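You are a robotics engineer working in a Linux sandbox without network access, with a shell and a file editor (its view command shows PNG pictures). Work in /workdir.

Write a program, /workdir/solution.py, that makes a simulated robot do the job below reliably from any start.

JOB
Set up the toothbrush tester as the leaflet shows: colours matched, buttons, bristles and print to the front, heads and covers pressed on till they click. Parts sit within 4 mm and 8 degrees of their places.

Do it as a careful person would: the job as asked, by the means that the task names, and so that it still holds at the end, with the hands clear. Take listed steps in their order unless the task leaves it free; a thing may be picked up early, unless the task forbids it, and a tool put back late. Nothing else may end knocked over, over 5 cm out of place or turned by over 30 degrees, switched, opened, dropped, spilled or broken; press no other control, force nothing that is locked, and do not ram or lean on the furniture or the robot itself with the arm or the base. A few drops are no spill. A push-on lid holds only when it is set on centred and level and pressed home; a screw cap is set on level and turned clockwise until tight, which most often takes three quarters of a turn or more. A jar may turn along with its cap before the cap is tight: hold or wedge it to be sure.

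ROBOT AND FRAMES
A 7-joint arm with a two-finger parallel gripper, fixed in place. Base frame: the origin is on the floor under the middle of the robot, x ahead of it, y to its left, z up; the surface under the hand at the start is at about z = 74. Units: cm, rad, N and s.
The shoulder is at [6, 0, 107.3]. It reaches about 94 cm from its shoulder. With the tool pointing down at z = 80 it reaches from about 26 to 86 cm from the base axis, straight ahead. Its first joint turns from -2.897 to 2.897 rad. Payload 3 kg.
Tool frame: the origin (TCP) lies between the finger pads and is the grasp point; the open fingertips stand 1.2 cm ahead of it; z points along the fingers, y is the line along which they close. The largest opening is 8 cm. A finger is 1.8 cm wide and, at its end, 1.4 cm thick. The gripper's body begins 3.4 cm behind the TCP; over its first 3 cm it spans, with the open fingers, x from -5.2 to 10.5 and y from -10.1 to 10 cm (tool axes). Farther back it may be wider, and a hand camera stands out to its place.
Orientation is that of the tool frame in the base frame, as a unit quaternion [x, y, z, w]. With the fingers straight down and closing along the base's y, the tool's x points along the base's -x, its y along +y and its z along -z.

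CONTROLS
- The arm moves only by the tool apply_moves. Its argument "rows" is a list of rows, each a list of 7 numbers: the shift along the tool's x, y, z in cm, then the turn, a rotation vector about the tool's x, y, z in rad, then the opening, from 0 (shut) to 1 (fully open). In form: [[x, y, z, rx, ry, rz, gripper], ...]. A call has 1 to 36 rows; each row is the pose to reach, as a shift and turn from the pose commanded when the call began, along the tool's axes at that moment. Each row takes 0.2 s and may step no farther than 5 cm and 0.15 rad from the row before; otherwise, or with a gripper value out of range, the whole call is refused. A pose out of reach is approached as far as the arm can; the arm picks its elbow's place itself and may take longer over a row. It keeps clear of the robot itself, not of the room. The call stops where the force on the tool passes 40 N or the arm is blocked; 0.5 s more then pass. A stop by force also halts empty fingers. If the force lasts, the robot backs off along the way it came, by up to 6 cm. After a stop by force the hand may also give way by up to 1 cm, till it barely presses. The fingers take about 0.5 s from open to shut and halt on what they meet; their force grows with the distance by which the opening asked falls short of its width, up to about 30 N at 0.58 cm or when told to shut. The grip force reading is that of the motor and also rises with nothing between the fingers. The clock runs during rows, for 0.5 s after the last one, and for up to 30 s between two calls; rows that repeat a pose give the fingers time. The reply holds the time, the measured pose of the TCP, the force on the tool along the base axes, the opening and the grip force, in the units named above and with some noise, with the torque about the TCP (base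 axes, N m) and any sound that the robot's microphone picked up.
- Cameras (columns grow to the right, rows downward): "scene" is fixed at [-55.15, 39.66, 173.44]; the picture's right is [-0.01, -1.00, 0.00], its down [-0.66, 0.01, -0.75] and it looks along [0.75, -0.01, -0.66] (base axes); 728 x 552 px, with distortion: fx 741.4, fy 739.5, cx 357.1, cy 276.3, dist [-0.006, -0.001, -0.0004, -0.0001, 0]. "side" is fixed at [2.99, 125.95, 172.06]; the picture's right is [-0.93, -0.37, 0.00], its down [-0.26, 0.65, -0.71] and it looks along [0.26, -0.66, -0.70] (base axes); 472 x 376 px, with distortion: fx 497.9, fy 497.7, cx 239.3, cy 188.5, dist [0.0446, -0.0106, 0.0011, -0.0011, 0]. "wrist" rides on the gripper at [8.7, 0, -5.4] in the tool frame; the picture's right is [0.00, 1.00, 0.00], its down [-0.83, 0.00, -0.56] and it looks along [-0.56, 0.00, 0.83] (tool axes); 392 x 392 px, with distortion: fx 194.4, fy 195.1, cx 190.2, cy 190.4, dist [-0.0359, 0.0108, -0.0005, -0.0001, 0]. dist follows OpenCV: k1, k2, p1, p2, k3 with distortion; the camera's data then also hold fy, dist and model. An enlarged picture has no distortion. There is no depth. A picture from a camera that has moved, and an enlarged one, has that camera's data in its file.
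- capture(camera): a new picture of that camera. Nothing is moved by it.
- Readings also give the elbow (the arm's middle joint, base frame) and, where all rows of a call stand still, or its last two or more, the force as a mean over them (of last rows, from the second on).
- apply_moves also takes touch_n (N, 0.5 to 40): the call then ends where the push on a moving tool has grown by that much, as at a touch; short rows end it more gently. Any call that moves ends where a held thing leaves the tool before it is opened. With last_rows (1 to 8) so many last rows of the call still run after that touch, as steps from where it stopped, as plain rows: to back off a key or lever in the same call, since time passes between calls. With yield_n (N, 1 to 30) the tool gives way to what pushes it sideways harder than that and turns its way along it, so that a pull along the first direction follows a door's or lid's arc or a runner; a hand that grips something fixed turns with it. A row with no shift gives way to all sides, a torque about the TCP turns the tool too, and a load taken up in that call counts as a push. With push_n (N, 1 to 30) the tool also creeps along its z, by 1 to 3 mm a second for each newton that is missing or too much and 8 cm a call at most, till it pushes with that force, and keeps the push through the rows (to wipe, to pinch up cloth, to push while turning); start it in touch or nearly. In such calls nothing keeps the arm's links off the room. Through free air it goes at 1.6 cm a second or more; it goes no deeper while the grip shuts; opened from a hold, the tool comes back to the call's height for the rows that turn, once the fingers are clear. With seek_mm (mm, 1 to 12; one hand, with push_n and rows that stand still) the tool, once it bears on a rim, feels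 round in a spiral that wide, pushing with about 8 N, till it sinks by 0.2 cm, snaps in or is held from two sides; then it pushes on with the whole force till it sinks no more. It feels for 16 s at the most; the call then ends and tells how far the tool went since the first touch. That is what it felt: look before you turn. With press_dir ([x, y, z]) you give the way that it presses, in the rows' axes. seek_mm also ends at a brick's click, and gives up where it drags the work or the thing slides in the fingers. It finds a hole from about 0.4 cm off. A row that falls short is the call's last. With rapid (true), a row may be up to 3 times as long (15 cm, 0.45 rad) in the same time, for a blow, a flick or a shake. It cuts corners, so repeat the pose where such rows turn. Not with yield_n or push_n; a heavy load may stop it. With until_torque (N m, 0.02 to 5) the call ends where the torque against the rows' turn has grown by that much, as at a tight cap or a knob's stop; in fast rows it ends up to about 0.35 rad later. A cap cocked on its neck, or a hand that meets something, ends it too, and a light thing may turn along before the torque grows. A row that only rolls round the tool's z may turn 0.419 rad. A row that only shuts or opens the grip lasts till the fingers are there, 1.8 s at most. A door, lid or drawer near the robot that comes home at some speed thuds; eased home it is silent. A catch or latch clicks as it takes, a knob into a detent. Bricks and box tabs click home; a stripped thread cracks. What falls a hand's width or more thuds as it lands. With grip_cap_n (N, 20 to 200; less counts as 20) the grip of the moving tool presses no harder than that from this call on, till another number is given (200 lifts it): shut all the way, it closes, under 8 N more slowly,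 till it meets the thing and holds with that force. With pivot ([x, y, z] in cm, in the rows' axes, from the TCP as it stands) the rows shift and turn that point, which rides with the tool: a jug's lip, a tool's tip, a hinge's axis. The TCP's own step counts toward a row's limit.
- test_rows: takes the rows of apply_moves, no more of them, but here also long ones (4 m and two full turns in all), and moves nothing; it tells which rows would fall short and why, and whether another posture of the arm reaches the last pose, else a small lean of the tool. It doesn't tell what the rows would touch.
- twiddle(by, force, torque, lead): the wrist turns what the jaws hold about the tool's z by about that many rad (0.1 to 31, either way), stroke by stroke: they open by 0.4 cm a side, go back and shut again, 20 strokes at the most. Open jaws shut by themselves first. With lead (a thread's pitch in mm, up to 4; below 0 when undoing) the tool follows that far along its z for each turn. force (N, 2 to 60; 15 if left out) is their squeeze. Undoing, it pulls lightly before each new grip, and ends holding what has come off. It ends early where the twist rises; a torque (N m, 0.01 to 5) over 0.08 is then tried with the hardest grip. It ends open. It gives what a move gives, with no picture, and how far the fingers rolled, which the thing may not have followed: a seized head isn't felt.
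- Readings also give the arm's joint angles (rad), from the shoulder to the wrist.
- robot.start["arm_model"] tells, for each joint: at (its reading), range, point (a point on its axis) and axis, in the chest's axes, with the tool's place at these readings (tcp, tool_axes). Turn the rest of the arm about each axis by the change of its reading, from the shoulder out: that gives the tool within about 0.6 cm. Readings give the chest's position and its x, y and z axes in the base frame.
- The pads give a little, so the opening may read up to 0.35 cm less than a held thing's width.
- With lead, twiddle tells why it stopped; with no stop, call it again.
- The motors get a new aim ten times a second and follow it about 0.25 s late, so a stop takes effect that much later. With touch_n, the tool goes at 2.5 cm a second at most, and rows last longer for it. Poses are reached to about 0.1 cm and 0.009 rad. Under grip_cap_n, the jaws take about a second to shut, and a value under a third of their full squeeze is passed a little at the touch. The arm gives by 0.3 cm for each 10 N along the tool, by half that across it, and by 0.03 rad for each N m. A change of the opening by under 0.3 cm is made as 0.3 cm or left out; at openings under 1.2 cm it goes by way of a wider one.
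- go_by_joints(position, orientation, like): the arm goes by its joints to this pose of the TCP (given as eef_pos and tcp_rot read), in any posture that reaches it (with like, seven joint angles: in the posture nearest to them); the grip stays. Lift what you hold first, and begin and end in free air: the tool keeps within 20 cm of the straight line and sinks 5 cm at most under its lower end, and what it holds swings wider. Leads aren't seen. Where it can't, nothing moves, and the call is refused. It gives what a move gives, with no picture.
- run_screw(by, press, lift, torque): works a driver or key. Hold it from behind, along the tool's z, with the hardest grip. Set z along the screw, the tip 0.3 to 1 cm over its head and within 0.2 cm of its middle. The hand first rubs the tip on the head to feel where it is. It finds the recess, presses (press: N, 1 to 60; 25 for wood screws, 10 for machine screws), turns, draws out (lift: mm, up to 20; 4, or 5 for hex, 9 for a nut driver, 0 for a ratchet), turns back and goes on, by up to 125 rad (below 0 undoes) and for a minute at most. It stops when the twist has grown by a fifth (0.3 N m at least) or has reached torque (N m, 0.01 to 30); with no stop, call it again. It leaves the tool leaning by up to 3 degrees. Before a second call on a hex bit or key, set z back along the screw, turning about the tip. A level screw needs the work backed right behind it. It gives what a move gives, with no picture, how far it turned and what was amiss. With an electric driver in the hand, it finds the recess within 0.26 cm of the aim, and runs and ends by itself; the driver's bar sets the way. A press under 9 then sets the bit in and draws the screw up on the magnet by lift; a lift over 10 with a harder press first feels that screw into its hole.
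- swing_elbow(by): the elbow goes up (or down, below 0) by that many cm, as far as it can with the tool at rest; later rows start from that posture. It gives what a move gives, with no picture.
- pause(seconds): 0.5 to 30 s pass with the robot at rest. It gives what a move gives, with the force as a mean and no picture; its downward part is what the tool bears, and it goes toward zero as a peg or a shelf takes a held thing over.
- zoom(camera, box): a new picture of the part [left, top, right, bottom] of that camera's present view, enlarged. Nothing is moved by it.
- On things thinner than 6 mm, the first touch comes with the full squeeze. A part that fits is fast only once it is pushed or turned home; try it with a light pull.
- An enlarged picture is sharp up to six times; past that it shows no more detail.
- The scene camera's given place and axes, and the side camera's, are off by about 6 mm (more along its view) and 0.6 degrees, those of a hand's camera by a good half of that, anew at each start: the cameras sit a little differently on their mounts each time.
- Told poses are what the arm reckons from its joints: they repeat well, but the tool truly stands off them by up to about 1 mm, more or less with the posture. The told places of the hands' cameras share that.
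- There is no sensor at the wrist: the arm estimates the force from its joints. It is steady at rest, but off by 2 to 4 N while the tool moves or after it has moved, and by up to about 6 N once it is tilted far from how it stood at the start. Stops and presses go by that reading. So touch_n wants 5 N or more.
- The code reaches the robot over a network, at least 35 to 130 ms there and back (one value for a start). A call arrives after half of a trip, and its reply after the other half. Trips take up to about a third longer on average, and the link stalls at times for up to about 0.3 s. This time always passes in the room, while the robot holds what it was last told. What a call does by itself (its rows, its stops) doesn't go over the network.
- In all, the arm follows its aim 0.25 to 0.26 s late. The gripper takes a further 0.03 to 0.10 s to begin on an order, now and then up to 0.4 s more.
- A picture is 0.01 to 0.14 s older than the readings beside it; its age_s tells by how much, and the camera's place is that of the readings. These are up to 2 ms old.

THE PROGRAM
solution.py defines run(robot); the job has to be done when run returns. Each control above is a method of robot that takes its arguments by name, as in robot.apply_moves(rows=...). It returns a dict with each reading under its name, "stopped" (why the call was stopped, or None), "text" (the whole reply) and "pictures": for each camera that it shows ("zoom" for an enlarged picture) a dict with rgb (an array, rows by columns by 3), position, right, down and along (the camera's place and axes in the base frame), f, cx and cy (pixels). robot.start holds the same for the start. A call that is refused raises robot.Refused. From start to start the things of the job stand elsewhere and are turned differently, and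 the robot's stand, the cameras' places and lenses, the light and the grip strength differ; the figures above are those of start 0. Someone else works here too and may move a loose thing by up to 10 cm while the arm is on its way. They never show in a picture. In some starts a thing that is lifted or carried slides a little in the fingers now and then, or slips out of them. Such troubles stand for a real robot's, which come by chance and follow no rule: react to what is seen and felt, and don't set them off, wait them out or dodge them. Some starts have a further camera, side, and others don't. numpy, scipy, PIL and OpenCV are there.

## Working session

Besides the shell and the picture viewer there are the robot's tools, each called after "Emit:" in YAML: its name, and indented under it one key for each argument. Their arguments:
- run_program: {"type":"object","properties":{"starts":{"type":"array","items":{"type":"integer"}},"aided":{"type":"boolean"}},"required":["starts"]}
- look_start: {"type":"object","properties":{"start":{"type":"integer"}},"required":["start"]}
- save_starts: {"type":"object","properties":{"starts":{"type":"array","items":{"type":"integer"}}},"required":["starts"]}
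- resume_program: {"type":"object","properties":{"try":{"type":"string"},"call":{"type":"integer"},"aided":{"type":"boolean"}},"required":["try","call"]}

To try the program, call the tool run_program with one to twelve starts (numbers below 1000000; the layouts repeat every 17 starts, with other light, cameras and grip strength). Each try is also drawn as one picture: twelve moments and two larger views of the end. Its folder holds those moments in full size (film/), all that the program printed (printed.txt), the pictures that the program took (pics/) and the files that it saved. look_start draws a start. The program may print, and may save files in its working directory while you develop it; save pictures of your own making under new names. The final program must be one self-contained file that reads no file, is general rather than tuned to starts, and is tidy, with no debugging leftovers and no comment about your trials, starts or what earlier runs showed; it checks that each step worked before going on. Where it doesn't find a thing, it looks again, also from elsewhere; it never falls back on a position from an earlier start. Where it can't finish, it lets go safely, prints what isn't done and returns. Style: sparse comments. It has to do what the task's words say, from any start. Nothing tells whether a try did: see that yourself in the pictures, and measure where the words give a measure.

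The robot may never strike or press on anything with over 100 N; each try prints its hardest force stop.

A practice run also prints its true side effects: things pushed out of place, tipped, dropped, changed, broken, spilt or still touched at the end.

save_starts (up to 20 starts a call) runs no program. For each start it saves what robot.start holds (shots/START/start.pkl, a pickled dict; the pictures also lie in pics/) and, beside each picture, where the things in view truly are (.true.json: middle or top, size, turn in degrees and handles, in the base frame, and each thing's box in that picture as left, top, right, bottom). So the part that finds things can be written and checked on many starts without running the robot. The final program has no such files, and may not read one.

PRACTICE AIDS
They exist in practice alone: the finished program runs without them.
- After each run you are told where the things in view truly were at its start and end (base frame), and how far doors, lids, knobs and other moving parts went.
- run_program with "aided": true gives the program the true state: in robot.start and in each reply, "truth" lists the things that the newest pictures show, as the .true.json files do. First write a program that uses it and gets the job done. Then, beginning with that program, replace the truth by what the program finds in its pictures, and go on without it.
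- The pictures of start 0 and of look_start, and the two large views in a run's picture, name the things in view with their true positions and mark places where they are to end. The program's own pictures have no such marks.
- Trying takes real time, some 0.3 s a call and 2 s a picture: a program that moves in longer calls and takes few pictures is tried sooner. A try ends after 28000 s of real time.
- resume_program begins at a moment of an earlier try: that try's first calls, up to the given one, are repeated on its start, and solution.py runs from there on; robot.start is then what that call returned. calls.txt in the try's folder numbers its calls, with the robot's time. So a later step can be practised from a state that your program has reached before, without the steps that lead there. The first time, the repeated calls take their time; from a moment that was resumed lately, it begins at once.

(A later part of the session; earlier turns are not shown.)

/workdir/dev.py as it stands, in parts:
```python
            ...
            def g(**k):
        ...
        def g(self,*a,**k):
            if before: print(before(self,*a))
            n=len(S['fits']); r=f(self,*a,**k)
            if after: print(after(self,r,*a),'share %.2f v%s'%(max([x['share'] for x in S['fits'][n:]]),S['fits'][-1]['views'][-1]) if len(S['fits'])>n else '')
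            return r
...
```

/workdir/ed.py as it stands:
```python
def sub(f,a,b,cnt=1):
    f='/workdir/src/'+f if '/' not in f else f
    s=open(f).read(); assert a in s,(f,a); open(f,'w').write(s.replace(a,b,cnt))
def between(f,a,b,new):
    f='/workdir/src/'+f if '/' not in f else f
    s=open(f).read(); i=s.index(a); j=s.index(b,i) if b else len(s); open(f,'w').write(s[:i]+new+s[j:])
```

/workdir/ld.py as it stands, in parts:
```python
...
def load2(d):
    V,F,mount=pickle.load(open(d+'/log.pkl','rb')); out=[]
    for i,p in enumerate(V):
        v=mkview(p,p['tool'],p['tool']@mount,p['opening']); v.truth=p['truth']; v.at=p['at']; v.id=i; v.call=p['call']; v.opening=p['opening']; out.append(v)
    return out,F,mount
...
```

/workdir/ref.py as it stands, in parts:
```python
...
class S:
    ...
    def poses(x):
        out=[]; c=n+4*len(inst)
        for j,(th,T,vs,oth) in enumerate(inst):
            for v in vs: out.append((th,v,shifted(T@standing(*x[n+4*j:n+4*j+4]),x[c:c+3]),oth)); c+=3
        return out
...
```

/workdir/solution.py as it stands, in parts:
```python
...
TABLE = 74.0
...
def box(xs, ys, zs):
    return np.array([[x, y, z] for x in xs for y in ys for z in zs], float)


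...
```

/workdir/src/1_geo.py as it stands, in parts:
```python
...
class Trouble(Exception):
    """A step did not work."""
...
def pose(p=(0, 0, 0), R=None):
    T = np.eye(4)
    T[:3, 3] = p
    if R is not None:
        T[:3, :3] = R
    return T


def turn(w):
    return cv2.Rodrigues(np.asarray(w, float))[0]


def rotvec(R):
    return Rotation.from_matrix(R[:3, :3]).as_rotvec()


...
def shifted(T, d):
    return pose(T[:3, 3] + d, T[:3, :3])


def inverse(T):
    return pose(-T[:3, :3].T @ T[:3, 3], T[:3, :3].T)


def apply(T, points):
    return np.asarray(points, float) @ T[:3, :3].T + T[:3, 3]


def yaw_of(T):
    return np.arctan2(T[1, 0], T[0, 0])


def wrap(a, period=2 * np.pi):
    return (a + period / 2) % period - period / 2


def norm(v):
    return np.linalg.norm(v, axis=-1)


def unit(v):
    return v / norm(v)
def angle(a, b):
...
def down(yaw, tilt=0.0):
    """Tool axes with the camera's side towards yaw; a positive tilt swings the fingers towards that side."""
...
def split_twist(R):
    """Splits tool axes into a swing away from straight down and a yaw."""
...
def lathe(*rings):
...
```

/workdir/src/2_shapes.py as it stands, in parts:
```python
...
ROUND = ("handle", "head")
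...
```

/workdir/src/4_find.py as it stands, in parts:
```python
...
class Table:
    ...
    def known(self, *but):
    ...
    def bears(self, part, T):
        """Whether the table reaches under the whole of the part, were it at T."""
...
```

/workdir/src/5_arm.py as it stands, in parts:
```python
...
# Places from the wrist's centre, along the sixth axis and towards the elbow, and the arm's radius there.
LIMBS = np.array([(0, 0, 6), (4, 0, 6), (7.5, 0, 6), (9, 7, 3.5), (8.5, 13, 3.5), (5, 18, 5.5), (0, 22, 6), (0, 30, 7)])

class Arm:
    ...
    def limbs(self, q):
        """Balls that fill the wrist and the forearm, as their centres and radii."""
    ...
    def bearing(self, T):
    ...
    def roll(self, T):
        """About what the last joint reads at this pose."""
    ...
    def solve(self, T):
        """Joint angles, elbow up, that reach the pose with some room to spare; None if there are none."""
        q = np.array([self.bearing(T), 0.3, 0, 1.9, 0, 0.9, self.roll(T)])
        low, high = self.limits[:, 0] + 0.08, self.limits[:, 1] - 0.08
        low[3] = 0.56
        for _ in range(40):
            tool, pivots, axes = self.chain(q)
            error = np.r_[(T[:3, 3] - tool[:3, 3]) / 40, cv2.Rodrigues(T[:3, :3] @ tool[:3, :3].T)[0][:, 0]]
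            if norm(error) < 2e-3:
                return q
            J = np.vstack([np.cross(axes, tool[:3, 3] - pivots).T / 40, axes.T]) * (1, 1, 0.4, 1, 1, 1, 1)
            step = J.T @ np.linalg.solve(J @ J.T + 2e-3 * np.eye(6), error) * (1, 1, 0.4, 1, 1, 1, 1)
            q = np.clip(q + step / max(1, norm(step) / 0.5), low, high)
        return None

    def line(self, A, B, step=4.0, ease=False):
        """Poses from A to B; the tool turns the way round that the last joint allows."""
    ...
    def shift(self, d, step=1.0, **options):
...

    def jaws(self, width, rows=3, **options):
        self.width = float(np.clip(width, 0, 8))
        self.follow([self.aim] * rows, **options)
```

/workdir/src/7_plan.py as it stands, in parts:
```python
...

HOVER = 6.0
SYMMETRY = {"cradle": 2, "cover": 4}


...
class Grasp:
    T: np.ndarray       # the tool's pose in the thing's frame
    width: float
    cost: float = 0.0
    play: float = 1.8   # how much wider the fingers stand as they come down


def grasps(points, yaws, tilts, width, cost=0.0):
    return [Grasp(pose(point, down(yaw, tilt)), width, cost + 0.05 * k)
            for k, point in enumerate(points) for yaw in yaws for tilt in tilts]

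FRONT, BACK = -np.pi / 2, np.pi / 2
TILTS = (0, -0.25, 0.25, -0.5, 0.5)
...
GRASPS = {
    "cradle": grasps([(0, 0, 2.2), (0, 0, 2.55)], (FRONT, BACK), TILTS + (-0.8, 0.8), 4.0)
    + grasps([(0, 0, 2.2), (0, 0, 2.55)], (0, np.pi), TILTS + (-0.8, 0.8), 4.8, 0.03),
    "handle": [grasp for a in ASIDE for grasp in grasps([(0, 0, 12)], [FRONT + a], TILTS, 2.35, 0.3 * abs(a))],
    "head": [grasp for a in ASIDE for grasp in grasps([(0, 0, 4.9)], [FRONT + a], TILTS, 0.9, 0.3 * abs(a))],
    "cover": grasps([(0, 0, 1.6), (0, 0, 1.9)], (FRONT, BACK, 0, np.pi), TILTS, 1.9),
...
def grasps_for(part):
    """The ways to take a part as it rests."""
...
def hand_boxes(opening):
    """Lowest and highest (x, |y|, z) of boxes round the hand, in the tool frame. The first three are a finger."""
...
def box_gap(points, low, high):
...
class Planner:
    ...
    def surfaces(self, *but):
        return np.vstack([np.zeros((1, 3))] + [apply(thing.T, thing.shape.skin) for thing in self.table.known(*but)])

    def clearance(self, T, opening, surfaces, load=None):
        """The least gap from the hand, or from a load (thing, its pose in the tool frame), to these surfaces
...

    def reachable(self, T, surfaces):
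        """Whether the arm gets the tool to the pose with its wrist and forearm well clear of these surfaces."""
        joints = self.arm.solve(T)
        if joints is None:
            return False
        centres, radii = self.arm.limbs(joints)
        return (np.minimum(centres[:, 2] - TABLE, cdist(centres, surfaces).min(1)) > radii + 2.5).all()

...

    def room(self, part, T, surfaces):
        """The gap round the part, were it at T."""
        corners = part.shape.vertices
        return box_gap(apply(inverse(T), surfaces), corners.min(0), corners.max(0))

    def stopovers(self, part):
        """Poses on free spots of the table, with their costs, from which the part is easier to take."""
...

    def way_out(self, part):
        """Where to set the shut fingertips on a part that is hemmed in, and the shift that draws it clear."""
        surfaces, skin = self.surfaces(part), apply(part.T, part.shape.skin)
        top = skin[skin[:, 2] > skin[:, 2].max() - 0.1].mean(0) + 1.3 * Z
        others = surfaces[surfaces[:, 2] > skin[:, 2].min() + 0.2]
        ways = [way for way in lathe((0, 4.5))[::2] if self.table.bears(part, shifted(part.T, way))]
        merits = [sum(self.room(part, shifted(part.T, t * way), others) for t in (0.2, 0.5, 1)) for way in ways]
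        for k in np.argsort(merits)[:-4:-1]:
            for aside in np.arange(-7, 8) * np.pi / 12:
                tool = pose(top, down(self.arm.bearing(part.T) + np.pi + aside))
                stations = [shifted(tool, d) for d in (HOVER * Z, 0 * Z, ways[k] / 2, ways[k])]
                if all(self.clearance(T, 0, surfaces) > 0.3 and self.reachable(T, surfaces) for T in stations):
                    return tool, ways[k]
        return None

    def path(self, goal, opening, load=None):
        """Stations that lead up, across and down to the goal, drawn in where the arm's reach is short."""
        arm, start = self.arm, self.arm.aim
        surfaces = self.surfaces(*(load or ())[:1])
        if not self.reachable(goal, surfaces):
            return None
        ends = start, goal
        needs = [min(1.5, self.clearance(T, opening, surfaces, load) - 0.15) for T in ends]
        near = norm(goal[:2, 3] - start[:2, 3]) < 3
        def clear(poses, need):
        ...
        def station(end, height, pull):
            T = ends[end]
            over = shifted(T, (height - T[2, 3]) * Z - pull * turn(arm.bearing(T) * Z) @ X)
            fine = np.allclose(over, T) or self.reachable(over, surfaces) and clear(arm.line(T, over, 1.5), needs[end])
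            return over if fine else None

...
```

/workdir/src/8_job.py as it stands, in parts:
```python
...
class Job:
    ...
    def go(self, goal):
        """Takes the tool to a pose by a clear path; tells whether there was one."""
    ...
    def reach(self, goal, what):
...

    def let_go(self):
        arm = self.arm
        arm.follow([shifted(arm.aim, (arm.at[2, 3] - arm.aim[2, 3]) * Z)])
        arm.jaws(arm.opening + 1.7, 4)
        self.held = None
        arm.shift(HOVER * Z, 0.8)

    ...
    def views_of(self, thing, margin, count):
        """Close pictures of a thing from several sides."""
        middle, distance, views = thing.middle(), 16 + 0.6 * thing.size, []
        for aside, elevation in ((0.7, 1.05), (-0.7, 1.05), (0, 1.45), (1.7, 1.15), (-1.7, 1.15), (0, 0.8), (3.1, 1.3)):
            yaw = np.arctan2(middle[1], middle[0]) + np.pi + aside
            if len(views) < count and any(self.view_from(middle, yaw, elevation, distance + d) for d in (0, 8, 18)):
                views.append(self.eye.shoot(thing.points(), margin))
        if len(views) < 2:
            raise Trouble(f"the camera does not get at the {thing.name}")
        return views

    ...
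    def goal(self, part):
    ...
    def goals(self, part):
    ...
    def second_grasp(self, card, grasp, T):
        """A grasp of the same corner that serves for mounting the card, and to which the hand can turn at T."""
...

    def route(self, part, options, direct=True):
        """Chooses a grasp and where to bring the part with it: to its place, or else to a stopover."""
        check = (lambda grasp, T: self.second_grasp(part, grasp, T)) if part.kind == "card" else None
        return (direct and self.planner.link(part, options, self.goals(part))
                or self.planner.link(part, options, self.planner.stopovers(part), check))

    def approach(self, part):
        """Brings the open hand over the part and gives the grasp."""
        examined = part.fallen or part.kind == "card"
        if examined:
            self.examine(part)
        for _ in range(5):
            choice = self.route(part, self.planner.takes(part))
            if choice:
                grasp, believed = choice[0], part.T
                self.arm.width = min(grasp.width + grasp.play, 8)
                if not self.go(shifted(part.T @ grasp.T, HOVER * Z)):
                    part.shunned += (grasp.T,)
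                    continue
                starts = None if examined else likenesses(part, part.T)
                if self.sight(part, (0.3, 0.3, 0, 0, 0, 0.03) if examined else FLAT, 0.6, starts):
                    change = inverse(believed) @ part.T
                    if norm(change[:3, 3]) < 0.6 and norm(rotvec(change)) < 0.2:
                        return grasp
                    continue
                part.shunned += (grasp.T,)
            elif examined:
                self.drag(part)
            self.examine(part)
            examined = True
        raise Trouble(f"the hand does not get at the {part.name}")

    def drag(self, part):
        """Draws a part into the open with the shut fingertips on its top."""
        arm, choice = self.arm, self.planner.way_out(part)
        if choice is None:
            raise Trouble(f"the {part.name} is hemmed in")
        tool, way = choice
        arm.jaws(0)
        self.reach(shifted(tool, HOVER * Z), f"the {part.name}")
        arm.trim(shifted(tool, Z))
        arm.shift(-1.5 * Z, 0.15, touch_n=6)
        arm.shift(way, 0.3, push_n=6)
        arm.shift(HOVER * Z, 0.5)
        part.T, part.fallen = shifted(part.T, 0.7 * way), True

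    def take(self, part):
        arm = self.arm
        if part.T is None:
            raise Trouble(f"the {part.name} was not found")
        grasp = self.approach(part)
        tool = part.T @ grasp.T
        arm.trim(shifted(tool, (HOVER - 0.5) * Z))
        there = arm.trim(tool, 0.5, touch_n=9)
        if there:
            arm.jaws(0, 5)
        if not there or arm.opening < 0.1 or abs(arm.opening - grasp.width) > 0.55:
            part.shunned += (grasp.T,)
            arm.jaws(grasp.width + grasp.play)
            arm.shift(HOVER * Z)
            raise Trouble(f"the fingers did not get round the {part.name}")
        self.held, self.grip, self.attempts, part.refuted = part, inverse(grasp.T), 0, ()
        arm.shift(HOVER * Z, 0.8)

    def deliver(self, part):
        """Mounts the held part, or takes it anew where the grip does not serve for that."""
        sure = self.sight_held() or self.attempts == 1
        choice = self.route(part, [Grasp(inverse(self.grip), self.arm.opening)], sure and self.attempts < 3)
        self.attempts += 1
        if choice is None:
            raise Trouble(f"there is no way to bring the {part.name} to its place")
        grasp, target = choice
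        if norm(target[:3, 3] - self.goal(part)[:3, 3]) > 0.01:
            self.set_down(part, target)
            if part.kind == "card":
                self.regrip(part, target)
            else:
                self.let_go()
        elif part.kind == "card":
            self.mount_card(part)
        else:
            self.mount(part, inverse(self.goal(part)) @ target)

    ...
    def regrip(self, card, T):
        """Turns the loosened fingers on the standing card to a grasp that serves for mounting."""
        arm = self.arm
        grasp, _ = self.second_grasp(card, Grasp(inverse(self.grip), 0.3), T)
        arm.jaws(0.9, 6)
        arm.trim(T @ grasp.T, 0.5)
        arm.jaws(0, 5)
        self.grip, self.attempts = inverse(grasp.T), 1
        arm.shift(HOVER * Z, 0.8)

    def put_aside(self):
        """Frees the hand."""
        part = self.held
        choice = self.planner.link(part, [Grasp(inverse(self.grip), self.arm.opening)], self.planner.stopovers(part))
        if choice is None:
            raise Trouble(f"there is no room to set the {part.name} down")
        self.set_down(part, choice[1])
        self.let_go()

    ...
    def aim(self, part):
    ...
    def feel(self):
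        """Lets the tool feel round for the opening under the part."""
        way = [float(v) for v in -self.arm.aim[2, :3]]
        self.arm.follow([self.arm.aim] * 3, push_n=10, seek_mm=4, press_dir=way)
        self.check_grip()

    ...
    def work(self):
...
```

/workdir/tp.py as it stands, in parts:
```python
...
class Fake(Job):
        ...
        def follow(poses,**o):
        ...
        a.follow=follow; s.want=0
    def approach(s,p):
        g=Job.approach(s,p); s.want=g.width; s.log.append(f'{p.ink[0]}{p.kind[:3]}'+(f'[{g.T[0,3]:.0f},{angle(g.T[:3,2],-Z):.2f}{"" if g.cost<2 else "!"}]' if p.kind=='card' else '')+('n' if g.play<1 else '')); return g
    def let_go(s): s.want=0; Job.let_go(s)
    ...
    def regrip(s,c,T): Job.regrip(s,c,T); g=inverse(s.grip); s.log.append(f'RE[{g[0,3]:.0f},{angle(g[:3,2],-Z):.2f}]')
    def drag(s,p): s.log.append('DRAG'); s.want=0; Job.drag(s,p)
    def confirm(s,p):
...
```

```bash
cd /workdir; ls runs; grep -l . runs/*start8/out.txt runs/*start25/out.txt runs/*start110/out.txt 2>/dev/null; head -30 runs/012_start8/out.txt | cut -c1-150; python - <<'E'
from tp import *
for n in (8,15,13,16):
  j=Fake(n); print(n)
  for t in j.table.known():
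    if t.kind in('cradle','cover','card','handle holder','head holder','plinth'): print('  ',t.name,t.T[:2,3],apply(inverse(j.plinth.T),t.T[:3,3])[:2],'r %.1f'%norm(t.T[:2,3]-(6,0)),'yaw-rad %.0f'%np.degrees(wrap(yaw_of(t.T)-j.arm.bearing(t.T),np.pi/2)))
E
```

```text
002_start0
003_start0
004_start0
005_start0
006_start0
007_start0
008_start0
009_start8
010_start1
010_start11
010_start12
010_start13
010_start14
010_start3
010_start6
010_start9
011_start0
012_start8
013_start8
014_start0
015_start102
015_start103
015_start104
015_start105
015_start106
015_start107
016_start102
017_start102
017_start103
017_start104
017_start106
017_start107
017_start108
018_start10
018_start15
018_start16
018_start7
runs/009_start8/out.txt
runs/012_start8/out.txt
runs/013_start8/out.txt
  seek plinth err [-1.66  1.73 -0.  ] yaw -0.5 tilt 0.0/0 share 0.57 v0
  seek leaflet [59.49 68.83 87.25] share 0.73 v5
  calibrate 0.33 [-0.15  0.18 -0.05] [ 0.4  -0.14  0.16] err [-2.79  2.78 -0.05] yaw -0.7 tilt 0.0/0 
Traceback (most recent call last):
  File "solution.py", line 1144, in run
    try: (globals().get('experiment') or _run)(R())
         ~~~~~~~~~~~~~~~~~~~~~~~~~~~~~~~~~~~~~^^^^^
  File "solution.py", line 1150, in experiment
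    j=Job(robot); j.prepare(); e=j.eye; front=yaw_of(j.plinth.T)+FRONT; idx={}
                  ~~~~~~~~~^^
  File "solution.py", line 941, in prepare
    raise Trouble("the labels could not be read")
<run_path>.Trouble: the labels could not be read
END calls 27 t 54.0 done 0
8
   plinth [40. 47.] [-0.  0.] r 58.0 yaw-rad -9
   handle holder [22.8 66.7] [-26.092   1.768] r 68.8 yaw-rad -10
   head holder [53.1 26.2] [23.971 -5.445] r 53.9 yaw-rad 24
   cradle [28.8 40.4] [ -3.253 -12.587] r 46.4 yaw-rad 8
   cradle [ 7.1 66.7] [-37.194  -9.334] r 66.7 yaw-rad -37
   cradle [33.3 83.9] [-30.83   21.355] r 88.2 yaw-rad -15
   teal cover [40.6 19.5] [ 19.87  -19.021] r 39.7 yaw-rad 34
   pink cover [46.5 12.7] [ 28.85  -19.658] r 42.4 yaw-rad -0
   black cover [43.9 24.6] [ 18.597 -13.081] r 45.2 yaw-rad -10
   card [67.2 30. ] [31.254  7.212] r 68.2 yaw-rad 1
15
   plinth [47. 47.] [-0.  0.] r 62.4 yaw-rad -4
   handle holder [28.8 66.9] [-26.941   1.202] r 70.7 yaw-rad -21
   head holder [62.5 25.7] [26.022 -4.101] r 62.1 yaw-rad 24
   cradle [19.3 59.6] [-28.496 -10.677] r 61.1 yaw-rad -41
   cradle [38.4 69.6] [-22.062   9.899] r 76.8 yaw-rad -41
   cradle [26.1 48.5] [-15.839 -13.718] r 52.5 yaw-rad -33
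   teal cover [53.1 18.6] [ 24.395 -15.768] r 50.6 yaw-rad 29
   pink cover [70.6 17.6] [37.477 -4.101] r 67.0 yaw-rad 45
   black cover [48.3 19.5] [ 20.365 -18.526] r 46.6 yaw-rad -4
   card [73.9 28.1] [32.385  5.657] r 73.5 yaw-rad 14
13
   plinth [54.1 40. ] [-0.  0.] r 62.6 yaw-rad 5
   handle holder [41.3 63.8] [-25.88    7.778] r 72.9 yaw-rad -16
   head holder [68.8 20.9] [23.9   -3.111] r 66.2 yaw-rad 23
   cradle [18.6 55.3] [-35.921 -14.284] r 56.7 yaw-rad 13
   cradle [18.3 65.6] [-43.416  -7.212] r 66.7 yaw-rad -36
   cradle [56.9 53.8] [-7.778 11.738] r 74.1 yaw-rad 24
   teal cover [54.  12.2] [ 19.587 -19.728] r 49.5 yaw-rad -3
   pink cover [64.2  2.7] [ 33.517 -19.233] r 58.3 yaw-rad -19
   black cover [56.2 24.3] [12.587 -9.617] r 55.8 yaw-rad 39
   card [81.7 27.2] [28.567 10.465] r 80.4 yaw-rad -3
16
   plinth [50.6 43.5] [0. 0.] r 62.3 yaw-rad 1
   handle holder [32.6 61.2] [-25.244  -0.212] r 66.7 yaw-rad -16
   head holder [67.6 19.7] [28.85  -4.808] r 64.7 yaw-rad 44
   cradle [21.7 56.8] [-29.84  -11.031] r 58.9 yaw-rad -23
   cradle [57.8 52.1] [-0.99  11.172] r 73.5 yaw-rad 43
   cradle [37.6 35.4] [ -3.465 -14.92 ] r 47.5 yaw-rad 37
   teal cover [53.8 24.7] [ 15.556 -11.031] r 53.8 yaw-rad -27
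   pink cover [62.  12.6] [ 29.911 -13.789] r 57.4 yaw-rad 6
   black cover [43.2 24.8] [  7.99  -18.455] r 44.7 yaw-rad 38
   card [78.1 34.9] [25.527 13.364] r 80.1 yaw-rad 22
```

```bash
cd /workdir; python - <<'E'
from ed import *
sub('5_arm.py','LIMBS = np.array([(0, 0, 6), (4, 0, 6), (7.5, 0, 6), (9, 7, 3.5), (8.5, 13, 3.5), (5, 18, 5.5), (0, 22, 6), (0, 30, 7)])',
'''LIMBS = np.array([(0, 0, 5), (4, 0, 5.3), (8, 0, 5.3), (9, 7, 3.5), (8.5, 13, 3.5), (5, 18, 5), (0, 22, 6), (0, 30, 7)])''')
sub('7_plan.py','''    play: float = 1.8   # how much wider the fingers stand as they come down
''','''    play: float = 1.8   # how much wider the fingers stand as they come down
    skew: float = 0.0   # how far the hand leans across the thing till it has lifted it

    def tool(self, T):
        return T @ self.T @ pose(R=turn(self.skew * X))
''')
between('7_plan.py','    "cradle": grasps(','    "handle": [grasp','''    "cradle": [grasp for yaw, width in ((FRONT, 4.0), (BACK, 4.0), (0, 4.8), (np.pi, 4.8)) for grasp in
               grasps([(0, 0, 2.2), (0, 0, 2.55)], [yaw], TILTS + (-0.8, 0.8), width, 0.01 * width)
               + grasps([turn(yaw * Z) @ (-1.4, 0, 2.3)], [yaw], (0.7, 0.85), width)],
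''')
between('7_plan.py','    def reachable(','    def room(','''    def elbow_room(self, T, surfaces):
        """The least gap from the wrist and forearm to these surfaces; negative if the pose is out of reach."""
        joints = self.arm.solve(T)
        if joints is None:
            return -1.0
        centres, radii = self.arm.limbs(joints)
        return (np.minimum(centres[:, 2] - TABLE, cdist(centres, surfaces).min(1)) - radii).min()

    def reachable(self, T, surfaces):
        return self.elbow_room(T, surfaces) > 1.5

    def risk(self, part, T, grasp, surfaces):
        """What it costs that the arm comes near other things as it comes down on the part, were that at T."""
        tool, opening = grasp.tool(T), grasp.width + grasp.play
        own = apply(inverse(grasp.T), part.shape.skin)
        if min(box_gap(np.c_[own[:, 0], abs(own[:, 1]), own[:, 2]], *b) for b in hand_boxes(opening)[3:]) < 0.3:
            return np.inf
        hand = min(self.clearance(shifted(tool, rise * Z), opening, surfaces) for rise in (0, 1.5, 3.5, HOVER))
        arm = hand > 0.42 and min(self.elbow_room(shifted(tool, rise * Z), surfaces) for rise in (0, HOVER))
        return 0.3 * max(0.7 - hand, 0) + 0.3 * max(4.5 - arm, 0) if arm > 1.5 else np.inf

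    def takes(self, part):
        """The grasps with which the hand gets at the part where it is."""
        surfaces, found = self.surfaces(part), []
        for grasp in grasps_for(part):
            options = [grasp, replace(grasp, play=0.9, cost=grasp.cost + 0.7)]
            if part.kind == "card":
                options += [replace(grasp, skew=skew, cost=grasp.cost + 5) for skew in (-0.06, 0.06)]
            for option in options:
                risk = self.risk(part, part.T, option, surfaces)
                if risk < np.inf:
                    found.append(replace(option, cost=option.cost + risk))
                    break
        return found

    def link(self, part, options, targets, check=None):
        """The best of the grasps that serves at one of the targets, given as (pose, cost), with that pose."""
        surfaces = self.surfaces(part)

        def lean(T, grasp):
            return np.arccos(np.clip(-T[2, :3] @ grasp.T[:3, 2], -1, 1))

        def cost(grasp, target):
            tool = target @ grasp.T
            askew = abs(wrap(split_twist(tool)[1] - self.arm.bearing(tool) - np.pi))
            shunned = sum(norm(rotvec(inverse(grasp.T) @ T)) < 0.2 for T in part.shunned)
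            return grasp.cost + lean(part.T, grasp) ** 2 + lean(target, grasp) ** 2 + 0.04 * askew + 0.3 * shunned

        choices = [(cost(grasp, target) + extra, grasp, target)
                   for grasp in options for target, extra in targets if lean(target, grasp) < 1.45]
        least, best = np.inf, None
        for total, grasp, target in sorted(choices, key=lambda choice: choice[0]):
            if total >= least:
                break
            total += self.risk(part, target, Grasp(grasp.T, grasp.width), surfaces)
            if total < least and (check is None or check(grasp, target)):
                least, best = total, (grasp, target)
        return best

''')
between('7_plan.py','    def way_out(','    def path(','''    def way_out(self, part):
        """Where to set the shut fingertips on a part that is hemmed in, and the shift that draws it clear."""
        surfaces, skin = self.surfaces(part), apply(part.T, part.shape.skin)
        top = skin[skin[:, 2] > skin[:, 2].max() - 0.1].mean(0)
        others = surfaces[surfaces[:, 2] > skin[:, 2].min() + 0.2]
        ways = [way for way in lathe((0, 4.5))[::2] if self.table.bears(part, shifted(part.T, way))]
        merits = [sum(self.room(part, shifted(part.T, t * way), others) for t in (0.2, 0.5, 1))
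                  - 2 * max(norm((top + way)[:2]) - 80, 0) for way in ways]
        hands = [down(self.arm.bearing(part.T) + np.pi + aside, tilt) for tilt in TILTS + (0.8,)
                 for aside in sorted(np.arange(-11, 13) * np.pi / 12, key=abs)]
        for k in np.argsort(merits)[:-4:-1]:
            for R in hands:
                tips = box((-0.9, 0.9), (0,), (1.2,)) @ R.T
                tool = pose(top - tips[tips[:, 2] < tips[:, 2].min() + 0.01].mean(0), R)
                stations = [shifted(tool, d) for d in (0 * Z, ways[k], ways[k] / 2, HOVER * Z)]
                if all(self.clearance(T, 0, surfaces) > 0.3 and self.reachable(T, surfaces) for T in stations):
                    return tool, ways[k]
        return None

''')
sub('8_job.py','self.go(shifted(part.T @ grasp.T, HOVER * Z))','self.go(shifted(grasp.tool(part.T), HOVER * Z))')
sub('8_job.py','        tool = part.T @ grasp.T\n','        tool = grasp.tool(part.T)\n')
sub('8_job.py','''        arm.shift(way, 0.3, push_n=6)''','''        arm.shift(way, 0.3, push_n=6, press_dir=arm.downward())''')
sub('8_job.py','''        way = [float(v) for v in -self.arm.aim[2, :3]]
        self.arm.follow([self.arm.aim] * 3, push_n=10, seek_mm=4, press_dir=way)''','''        self.arm.follow([self.arm.aim] * 3, push_n=10, seek_mm=4, press_dir=self.arm.downward())''')
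sub('5_arm.py','''    def jaws(''','''    def downward(self):
        return [float(v) for v in -self.aim[2, :3]]

    def jaws(''')
E
sed -i "s/+('n' if g.play<1 else ''))/+('n' if g.play<1 else '')+('s' if g.skew else '')+(' t%.2f'%angle(g.T[:3,2],-Z) if angle(g.T[:3,2],-Z)>.3 and p.kind!='card' else '')+(' gap%.1f'%s.planner.elbow_room(g.tool(p.T),s.planner.surfaces(p)) if s.planner.elbow_room(g.tool(p.T),s.planner.surfaces(p))<4 else ''))/" tp.py
cat > tpa.sh <<'E'
cd /workdir; export OMP_NUM_THREADS=1 OPENBLAS_NUM_THREADS=1; (python tp.py 0 1 2 3 4 5 6 7 8 > /tmp/a.txt 2>&1 & python tp.py 9 10 11 12 13 14 15 16 > /tmp/b.txt 2>&1; wait); cat /tmp/a.txt /tmp/b.txt | cut -c1-260
E
sh tpa.sh; cat > t.py <<'E'
from tp import *
j=Fake(103%17)
for p in j.table.parts[:12]: p.T=j.goal(p); p.done=True
V,F,m=load2('runs/017_start103'); c=j.table.parts[-1]; S=j.planner.surfaces(c)
for i in (118,126):
    T=V[i].at; g=inverse(c.T)@T; T2=shifted(T,(91.7-T[2,3])*Z); print(g[:3,3],angle(g[:3,2],-Z),j.planner.elbow_room(T,S),j.planner.elbow_room(T2,S))
E
python t.py
```

```text
0 21s scar[9,0.00] DOWN[-27.   9.] RE[9,0.85] | the tester is set up
1 21s scar[9,0.85!]s | the tester is set up
2 21s UNREACH UNREACH UNREACH scar[9,0.00] DOWN[-24.   9.] RE[9,0.85] | the tester is set up
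3 21s wcra t0.50 scar[9,0.85] | the tester is set up
4 17s scar[9,0.85] | the tester is set up
5 25s scar[9,0.00] DOWN[-36. -12.] RE[9,0.85] | the tester is set up
6 24s scar[9,0.00] DOWN[-24. -12.] RE[9,0.85] | the tester is set up
7 26s scar[9,0.00] DOWN[-24. -12.] RE[9,0.85] | the tester is set up
8 42s SURVEY SURVEY SURVEY SURVEY SURVEY SURVEY SURVEY SURVEY SURVEY SURVEY scar[9,0.00] | the camera does not get at the cradle; the camera does not get at the cradle; the camera does not get at the cradle; the camera does not get at the cradle; the camera do
9 18s UNREACH UNREACH scar[9,0.85!]s | the tester is set up
10 18s FEWVIEWS scar[9,0.85] | the tester is set up
11 23s bcov t0.50 gap2.7 scar[9,0.00] DOWN[-27. -12.] RE[9,0.85] | the tester is set up
12 29s DRAG scar[9,0.00] DOWN[-36.  12.] RE[9,0.85] | the tester is set up
13 27s scar[9,0.00!]s DOWN[-24. -12.] RE[9,0.85] | the tester is set up
14 24s phea gap4.0 scar[9,0.00] DOWN[-39.  -9.] RE[9,0.85] UNREACH | the tester is set up
15 26s wcra gap2.9 DRAG scar[9,0.00] DOWN[  6. -15.] RE[9,0.85] | the tester is set up
16 32s DOWN[-21. -12.] scar[-9,0.00!] DOWN[-21. -12.] RE[-9,0.85] | the tester is set up
[-8.892 -0.108 18.93 ] 0.8501593219674648 1.7446629013253832 0.3252713923868331
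[-8.885 -0.101 18.8  ] 0.8571610193056544 1.5682755336037095 0.2695272729135363
```

```bash
cd /workdir; python - <<'E'
from ed import *
sub('7_plan.py','''                    break
        return found
''','''                    break
        return [grasp for grasp in found if not grasp.skew] or found
''')
sub('7_plan.py','''        """The least gap from the wrist and forearm to these surfaces; negative if the pose is out of reach."""''','''        """The least gap from the wrist and forearm to these surfaces. It counts as small where the arm is
        stretched, and as negative beyond its reach."""''')
sub('7_plan.py','''        return (np.minimum(centres[:, 2] - TABLE, cdist(centres, surfaces).min(1)) - radii).min()''','''        return min(*(np.minimum(centres[:, 2] - TABLE, cdist(centres, surfaces).min(1)) - radii), 8 * joints[3] - 2.9)''')
sub('8_job.py','for d in (0, 8, 18))','for d in (0, 8, 18, 30))')
sub('8_job.py','''        self.held, self.grip, self.attempts, part.refuted = part, inverse(grasp.T), 0, ()
        arm.shift(HOVER * Z, 0.8)
''','''        part.refuted, self.attempts = (), 0
        self.lift(part, grasp)

    def lift(self, part, grasp):
        """Takes up the part that the fingers have shut on; they have centred it between them."""
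        off = inverse(grasp.tool(part.T)) @ self.arm.at
        self.held, self.grip = part, inverse(grasp.T @ pose(off[:3, 3] * (1, 0, 1), turn(rotvec(off) * Y)))
        self.arm.shift(HOVER * Z, 0.8)
''')
sub('8_job.py','''        self.grip, self.attempts = inverse(grasp.T), 1
        arm.shift(HOVER * Z, 0.8)
''','''        card.T, self.attempts = T, 1
        self.lift(card, grasp)
''')
E
cat > t.py <<'E'
from tp import *
j=Fake(8); p=max(j.table.parts[:3],key=lambda p:norm(p.T[:2,3])); S=j.planner.surfaces(p)
for g in GRASPS['cradle']:
    T=p.T@g.T; z=T[:3,2]; P=T[:3,3]-20.7*z; d=j.arm.pivots[0]-P; W=P+8.8*unit(d-z*(d@z)); r=norm(W-j.arm.pivots[0])
    if r<73.5: print(g.T[:3,3],z,'r %.1f'%r,j.arm.solve(T),'%.1f'%j.planner.clearance(T,g.width+1.8,S), j.planner.elbow_room(T,S))
a=j.arm; print(norm(a.pivots[3]-a.pivots[0]),norm(a.pivots[3]-a.pivots[5]))
for n in (2,14):
    j=Fake(n); f0=j.arm.follow
    def f(poses,**o):
        bad=[i for i,T in enumerate(poses) if j.arm.solve(T) is None]
        if bad: T=poses[bad[len(bad)//2]]; print(n,j.log[-1:],bad,len(poses),T[:3,3],T[:3,2],'roll',j.arm.roll(poses[0]),j.arm.roll(T),j.arm.roll(poses[-1]))
        return f0(poses,**o)
    j.arm.follow=f; j.work()
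E
python t.py
```

```text
[0.  0.  2.2] [ 0.261  0.402 -0.878] r 72.8 None -0.5 -1.0
[0.  0.  2.2] [ 0.391  0.602 -0.697] r 71.1 [ 1.339  1.469 -0.226  0.759 -0.377  0.177  0.756] -3.0 -4.494968541607346
[0.   0.   2.55] [ 0.261  0.402 -0.878] r 72.8 None -0.4 -1.0
[0.   0.   2.55] [ 0.391  0.602 -0.697] r 71.0 [ 1.34   1.455 -0.225  0.776 -0.382  0.174  0.758] -2.7 -4.450397690838229
[0.  0.  2.2] [ 0.261  0.402 -0.878] r 72.8 None -0.5 -1.0
[0.  0.  2.2] [ 0.391  0.602 -0.697] r 71.1 [ 1.339  1.469 -0.226  0.76  -0.377  0.177 -2.386] -1.0 -4.494529480251634
[0.   0.   2.55] [ 0.261  0.402 -0.878] r 72.8 None -0.4 -1.0
[0.   0.   2.55] [ 0.391  0.602 -0.697] r 71.0 [ 1.34   1.455 -0.225  0.776 -0.382  0.174 -2.383] -0.7 -4.450746709477099
[ 1.4 -0.   2.3] [ 0.351  0.54  -0.765] r 70.1 [ 1.329  1.365 -0.152  0.903 -0.351  0.225 -2.471] 0.3 -4.199812115046516
[ 1.4 -0.   2.3] [ 0.409  0.63  -0.66 ] r 69.7 [ 1.418  1.399 -0.364  0.941 -0.426  0.037 -2.215] -3.0 -4.693030323148252
32.6546489798926 39.27001018589122
2 [] [15, 16, 17, 18, 19, 20, 21] 24 [30.2   21.1   92.727] [ 0.237  0.072 -0.969] roll -0.6077419474875354 0.42036604441546555 0.42036604441546555
2 ['wcra'] [1, 2, 3, 4, 5, 6, 7, 8, 9] 12 [30.2  21.1  79.05] [ 0.237  0.072 -0.969] roll 0.42036604441546555 0.42036604441546555 0.42036604441546555
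2 ['UNREACH'] [0, 1, 2, 3, 4, 5] 9 [30.2  21.1  79.55] [ 0.237  0.072 -0.969] roll 0.42036604441546555 0.42036604441546555 0.42036604441546555
the tester is set up
14 ['RE[9,0.85]'] [1, 2, 3, 4, 5, 6, 7] 36 [ 41.613  -9.559 106.699] [ 0.751 -0.    -0.66 ] roll -0.2623996890214704 -0.2623996890214704 -2.0118922502274232
the tester is set up
```

```bash
cd /workdir; cat > t.py <<'E'
from tp import *
j=Fake(2); a=j.arm
for z in (76.2,78,80,82.2):
    R=down(np.arctan2(.072,.237)+np.pi,-0.25); print(z,a.solve(pose((30.2,21.1,z),R)),a.solve(pose((30.2,21.1,z),down(np.arctan2(.072,.237)+np.pi,0))))
j=Fake(8); p=max(j.table.parts[:3],key=lambda p:norm(p.T[:2,3])); H=j.table.parts[3:6]; T0=[h.T for h in H]
for off in ((1,),(0,1),(0,1,2),(1,2)):
    for k,h in enumerate(H): h.T=None if k in off else T0[k]
    tk=j.planner.takes(p); print([H[k].name for k in off],[(g.T[:3,3],round(angle(g.T[:3,2],-Z),2),round(g.cost,2),j.planner.elbow_room(p.T@g.T,j.planner.surfaces(p))) for g in tk], bool(j.planner.link(p,tk,j.goals(p))))
E
python t.py
```

```text
76.2 None [ 0.717  0.269 -0.     2.906 -0.    -0.034  0.422]
78 None [ 0.717  0.185 -0.     2.927 -0.     0.03   0.422]
80 None [ 0.717  0.089 -0.     2.948 -0.     0.105  0.422]
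82.2 [ 0.392  0.062  0.079  2.841 -1.721  0.049  1.89 ] None
['pink handle'] [] False
['teal handle', 'pink handle'] [] False
['teal handle', 'pink handle', 'black handle'] [(array([ 1.4, -0. ,  2.3]), np.float64(0.7), np.float64(0.81), np.float64(1.8032127081194878))] True
['pink handle', 'black handle'] [] False
```

```bash
cd /workdir; python - <<'E'
from ed import *
sub('5_arm.py','        low[3] = 0.56\n','        low[3], high[3] = 0.56, self.limits[3, 1] - 0.02\n')
sub('7_plan.py','[yaw], (0.7, 0.85), width)','[yaw], (0.55, 0.65, 0.8), width)')
sub('7_plan.py','''    def takes(self, part):
        """The grasps with which the hand gets at the part where it is."""
        surfaces, found = self.surfaces(part), []''','''    def takes(self, part, *ignored):
        """The grasps with which the hand gets at the part where it is."""
        surfaces, found = self.surfaces(part, *ignored), []''')
sub('7_plan.py','''    def way_out(''','''    def obstacles(self, part):
        """A grasp that only loose parts are in the way of, and those parts."""
        loose = [other for other in self.table.known(part) if other.kind in ROUND and not other.done]
        choices = [(grasp, [other for other in loose if self.hinders(other, other.T, part, grasp)])
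                   for grasp in self.takes(part, *loose)]
        return min(choices, key=lambda choice: len(choice[1]) + choice[0].cost, default=(None, []))

    def hinders(self, other, T, part, grasp):
        return self.risk(part, part.T, grasp, apply(T, other.shape.skin)) > self.risk(part, part.T, grasp, NOTHING) + 0.4

    def way_out(''')
sub('7_plan.py','np.vstack([np.zeros((1, 3))] +','np.vstack([NOTHING] +')
sub('7_plan.py','HOVER = 6.0\n','HOVER = 6.0\nNOTHING = np.zeros((1, 3))      # stands for no surface at all\n')
sub('7_plan.py','''            fine = np.allclose(over, T) or self.reachable(over, surfaces) and clear(arm.line(T, over, 1.5), needs[end])
''','''            leg = arm.line(T, over, 1.5)
            fine = np.allclose(over, T) or all(self.reachable(T, surfaces) for T in leg[::-5]) and clear(leg, needs[end])
''')
between('8_job.py','    def route(','        examined = part.fallen','''    def route(self, part, options, direct=True):
        """Chooses a grasp and where to bring the part with it: to its place, or else to a stopover."""
        check = (lambda grasp, T: self.second_grasp(part, grasp, T)) if part.kind == "card" else None
        return (direct and self.planner.link(part, options, self.goals(part))
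                or self.planner.link(part, options, self.planner.stopovers(part), check))

    def approach(self, part, direct):
        """Brings the open hand over the part and gives the grasp."""
''')
sub('8_job.py','choice = self.route(part, self.planner.takes(part))','choice = self.route(part, self.planner.takes(part), direct)')
sub('8_job.py','''            elif examined:
                self.drag(part)
''','''            elif examined and direct:
                self.free(part)
''')
between('8_job.py','    def drag(','        arm.jaws(0)\n','''    def free(self, part):
        """Makes room round a part that the hand does not get at."""
        choice = self.planner.way_out(part)
        if choice:
            return self.drag(part, *choice)
        grasp, others = self.planner.obstacles(part)
        if not others:
            raise Trouble(f"the {part.name} is hemmed in")
        for other in others:
            self.take(other, direct=False)
            self.put_aside(lambda _, T: not self.planner.hinders(other, T, part, grasp))

    def drag(self, part, tool, way):
        """Draws a part into the open with the shut fingertips on its top."""
        arm = self.arm
''')
sub('8_job.py','    def take(self, part):','    def take(self, part, direct=True):')
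sub('8_job.py','grasp = self.approach(part)','grasp = self.approach(part, direct)')
between('8_job.py','    def put_aside(','        if choice is None:\n            raise Trouble(f"there is no room','''    def put_aside(self, check=None):
        """Stands the held part on a free spot."""
        part = self.held
        choice = self.planner.link(part, [self.held_grasp()], self.planner.stopovers(part), check)
''')
sub('8_job.py','[Grasp(inverse(self.grip), self.arm.opening)], sure','[self.held_grasp()], sure')
sub('8_job.py','Grasp(inverse(self.grip), 0.3), T)','self.held_grasp(), T)')
sub('8_job.py','''    def let_go(self):''','''    def held_grasp(self):
        return Grasp(inverse(self.grip), self.arm.opening)

    def let_go(self):''')
sub('/workdir/tp.py','def approach(s,p):\n        g=Job.approach(s,p)','def approach(s,p,d):\n        g=Job.approach(s,p,d)')
sub('/workdir/tp.py',"def drag(s,p): s.log.append('DRAG'); s.want=0; Job.drag(s,p)","def drag(s,p,*a): s.log.append('DRAG'+p.name); s.want=0; Job.drag(s,p,*a)")
E
sh tpa.sh
```

```text
0 23s scar[9,0.00] DOWN[-27.   9.] RE[9,0.85] | the tester is set up
1 30s scar[9,0.00] DOWN[-24. -12.] RE[9,0.85] | the tester is set up
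2 23s scar[9,0.00] DOWN[-24.   9.] RE[9,0.85] | the tester is set up
3 25s wcra gap2.6 scar[9,0.85] gap2.4 | the tester is set up
4 20s scar[9,0.85] | the tester is set up
5 32s scar[9,0.00] gap3.8 DOWN[-36. -12.] RE[9,0.85] | the tester is set up
6 28s scar[9,0.00] DOWN[-24. -12.] RE[9,0.85] | the tester is set up
7 28s scar[9,0.00] DOWN[-24. -12.] RE[9,0.85] | the tester is set up
8 36s DOWN[-21. -12.] DOWN[ 39. -12.] DOWN[-12. -12.] wcra t0.55 gap3.3 DOWN[-39. -12.] scar[9,0.85] | the tester is set up
9 27s scar[9,0.00] DOWN[ 36. -12.] RE[9,0.85] | the tester is set up
10 21s FEWVIEWS scar[9,0.85] | the tester is set up
11 27s bcov t0.50 gap2.7 scar[9,0.00] DOWN[-27. -12.] RE[9,0.85] | the tester is set up
12 33s DRAGblack cover scar[9,0.00] DOWN[-36.  12.] RE[9,0.85] | the tester is set up
13 32s scar[9,0.00!]s DOWN[-24. -12.] RE[9,0.85] | the tester is set up
14 142s phea gap4.0 scar[9,0.00] DOWN[-39.  -9.] RE[9,0.85] SURVEY UNREACH FEWVIEWS SURVEY UNREACH FEWVIEWS DOWN[-39.  -9.] UNREACH RE[9,0.85] SURVEY UNREACH FEWVIEWS SURVEY UNREACH FEWVIEWS DOWN[-39.  -9.] UNREACH RE[9,0.85] SURVEY UNREACH FEWVIEWS SURVEY UNR
15 28s wcra gap2.9 DRAGpink cover scar[9,0.00] DOWN[  6. -15.] RE[9,0.85] | the tester is set up
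16 34s wcra t0.55 scar[-9,0.00!] DOWN[-21. -12.] RE[-9,0.85] | the tester is set up
```

```bash
cd /workdir; ls; wc -l src/*.py dev.py; cat mk.sh tpa.sh lg.sh
```

```text
cal0.py
cal1.py
cal2.py
col.py
dev.py
ed.py
exp.py
expc.py
layouts.pkl
ld.py
lg.sh
lib0.py
m0.npy
meas.py
meas2.py
mk.sh
mont.py
pics
ref.py
runs
sf.py
shots
showlog.py
solution.py
src
src_old1
src_old2
start0
t.py
t2.py
tc.py
th.py
tp.py
tpa.sh
ts.py
v
x1.py
x2.py
x3.py
x4.py
  113 src/1_geo.py
  117 src/2_shapes.py
  202 src/3_see.py
  262 src/4_find.py
  128 src/5_arm.py
   65 src/6_eye.py
  264 src/7_plan.py
  482 src/8_job.py
   81 dev.py
 1714 total
cd /workdir; cat src/*.py dev.py $1 > solution.py; python -m pyflakes solution.py 2>/dev/null | grep -v "redefinition\|imported but"; python -c "import ast;ast.parse(open('/workdir/solution.py').read())"
cd /workdir; export OMP_NUM_THREADS=1 OPENBLAS_NUM_THREADS=1; (python tp.py 0 1 2 3 4 5 6 7 8 > /tmp/a.txt 2>&1 & python tp.py 9 10 11 12 13 14 15 16 > /tmp/b.txt 2>&1; wait); cat /tmp/a.txt /tmp/b.txt | cut -c1-260
# short log of a run
for d in runs/$1*; do echo "== $d"; grep -v "^  sight.*True\|^  held True\|^  short\|^  grasp\|^  stock  \|TOUCH\|snap$\|^  push True\|^MOUNT \|^TAKE\|^  CONFIRMED\|^  calibrate" $d/out.txt | cut -c1-${2:-170} | head -${3:-25}; done
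```

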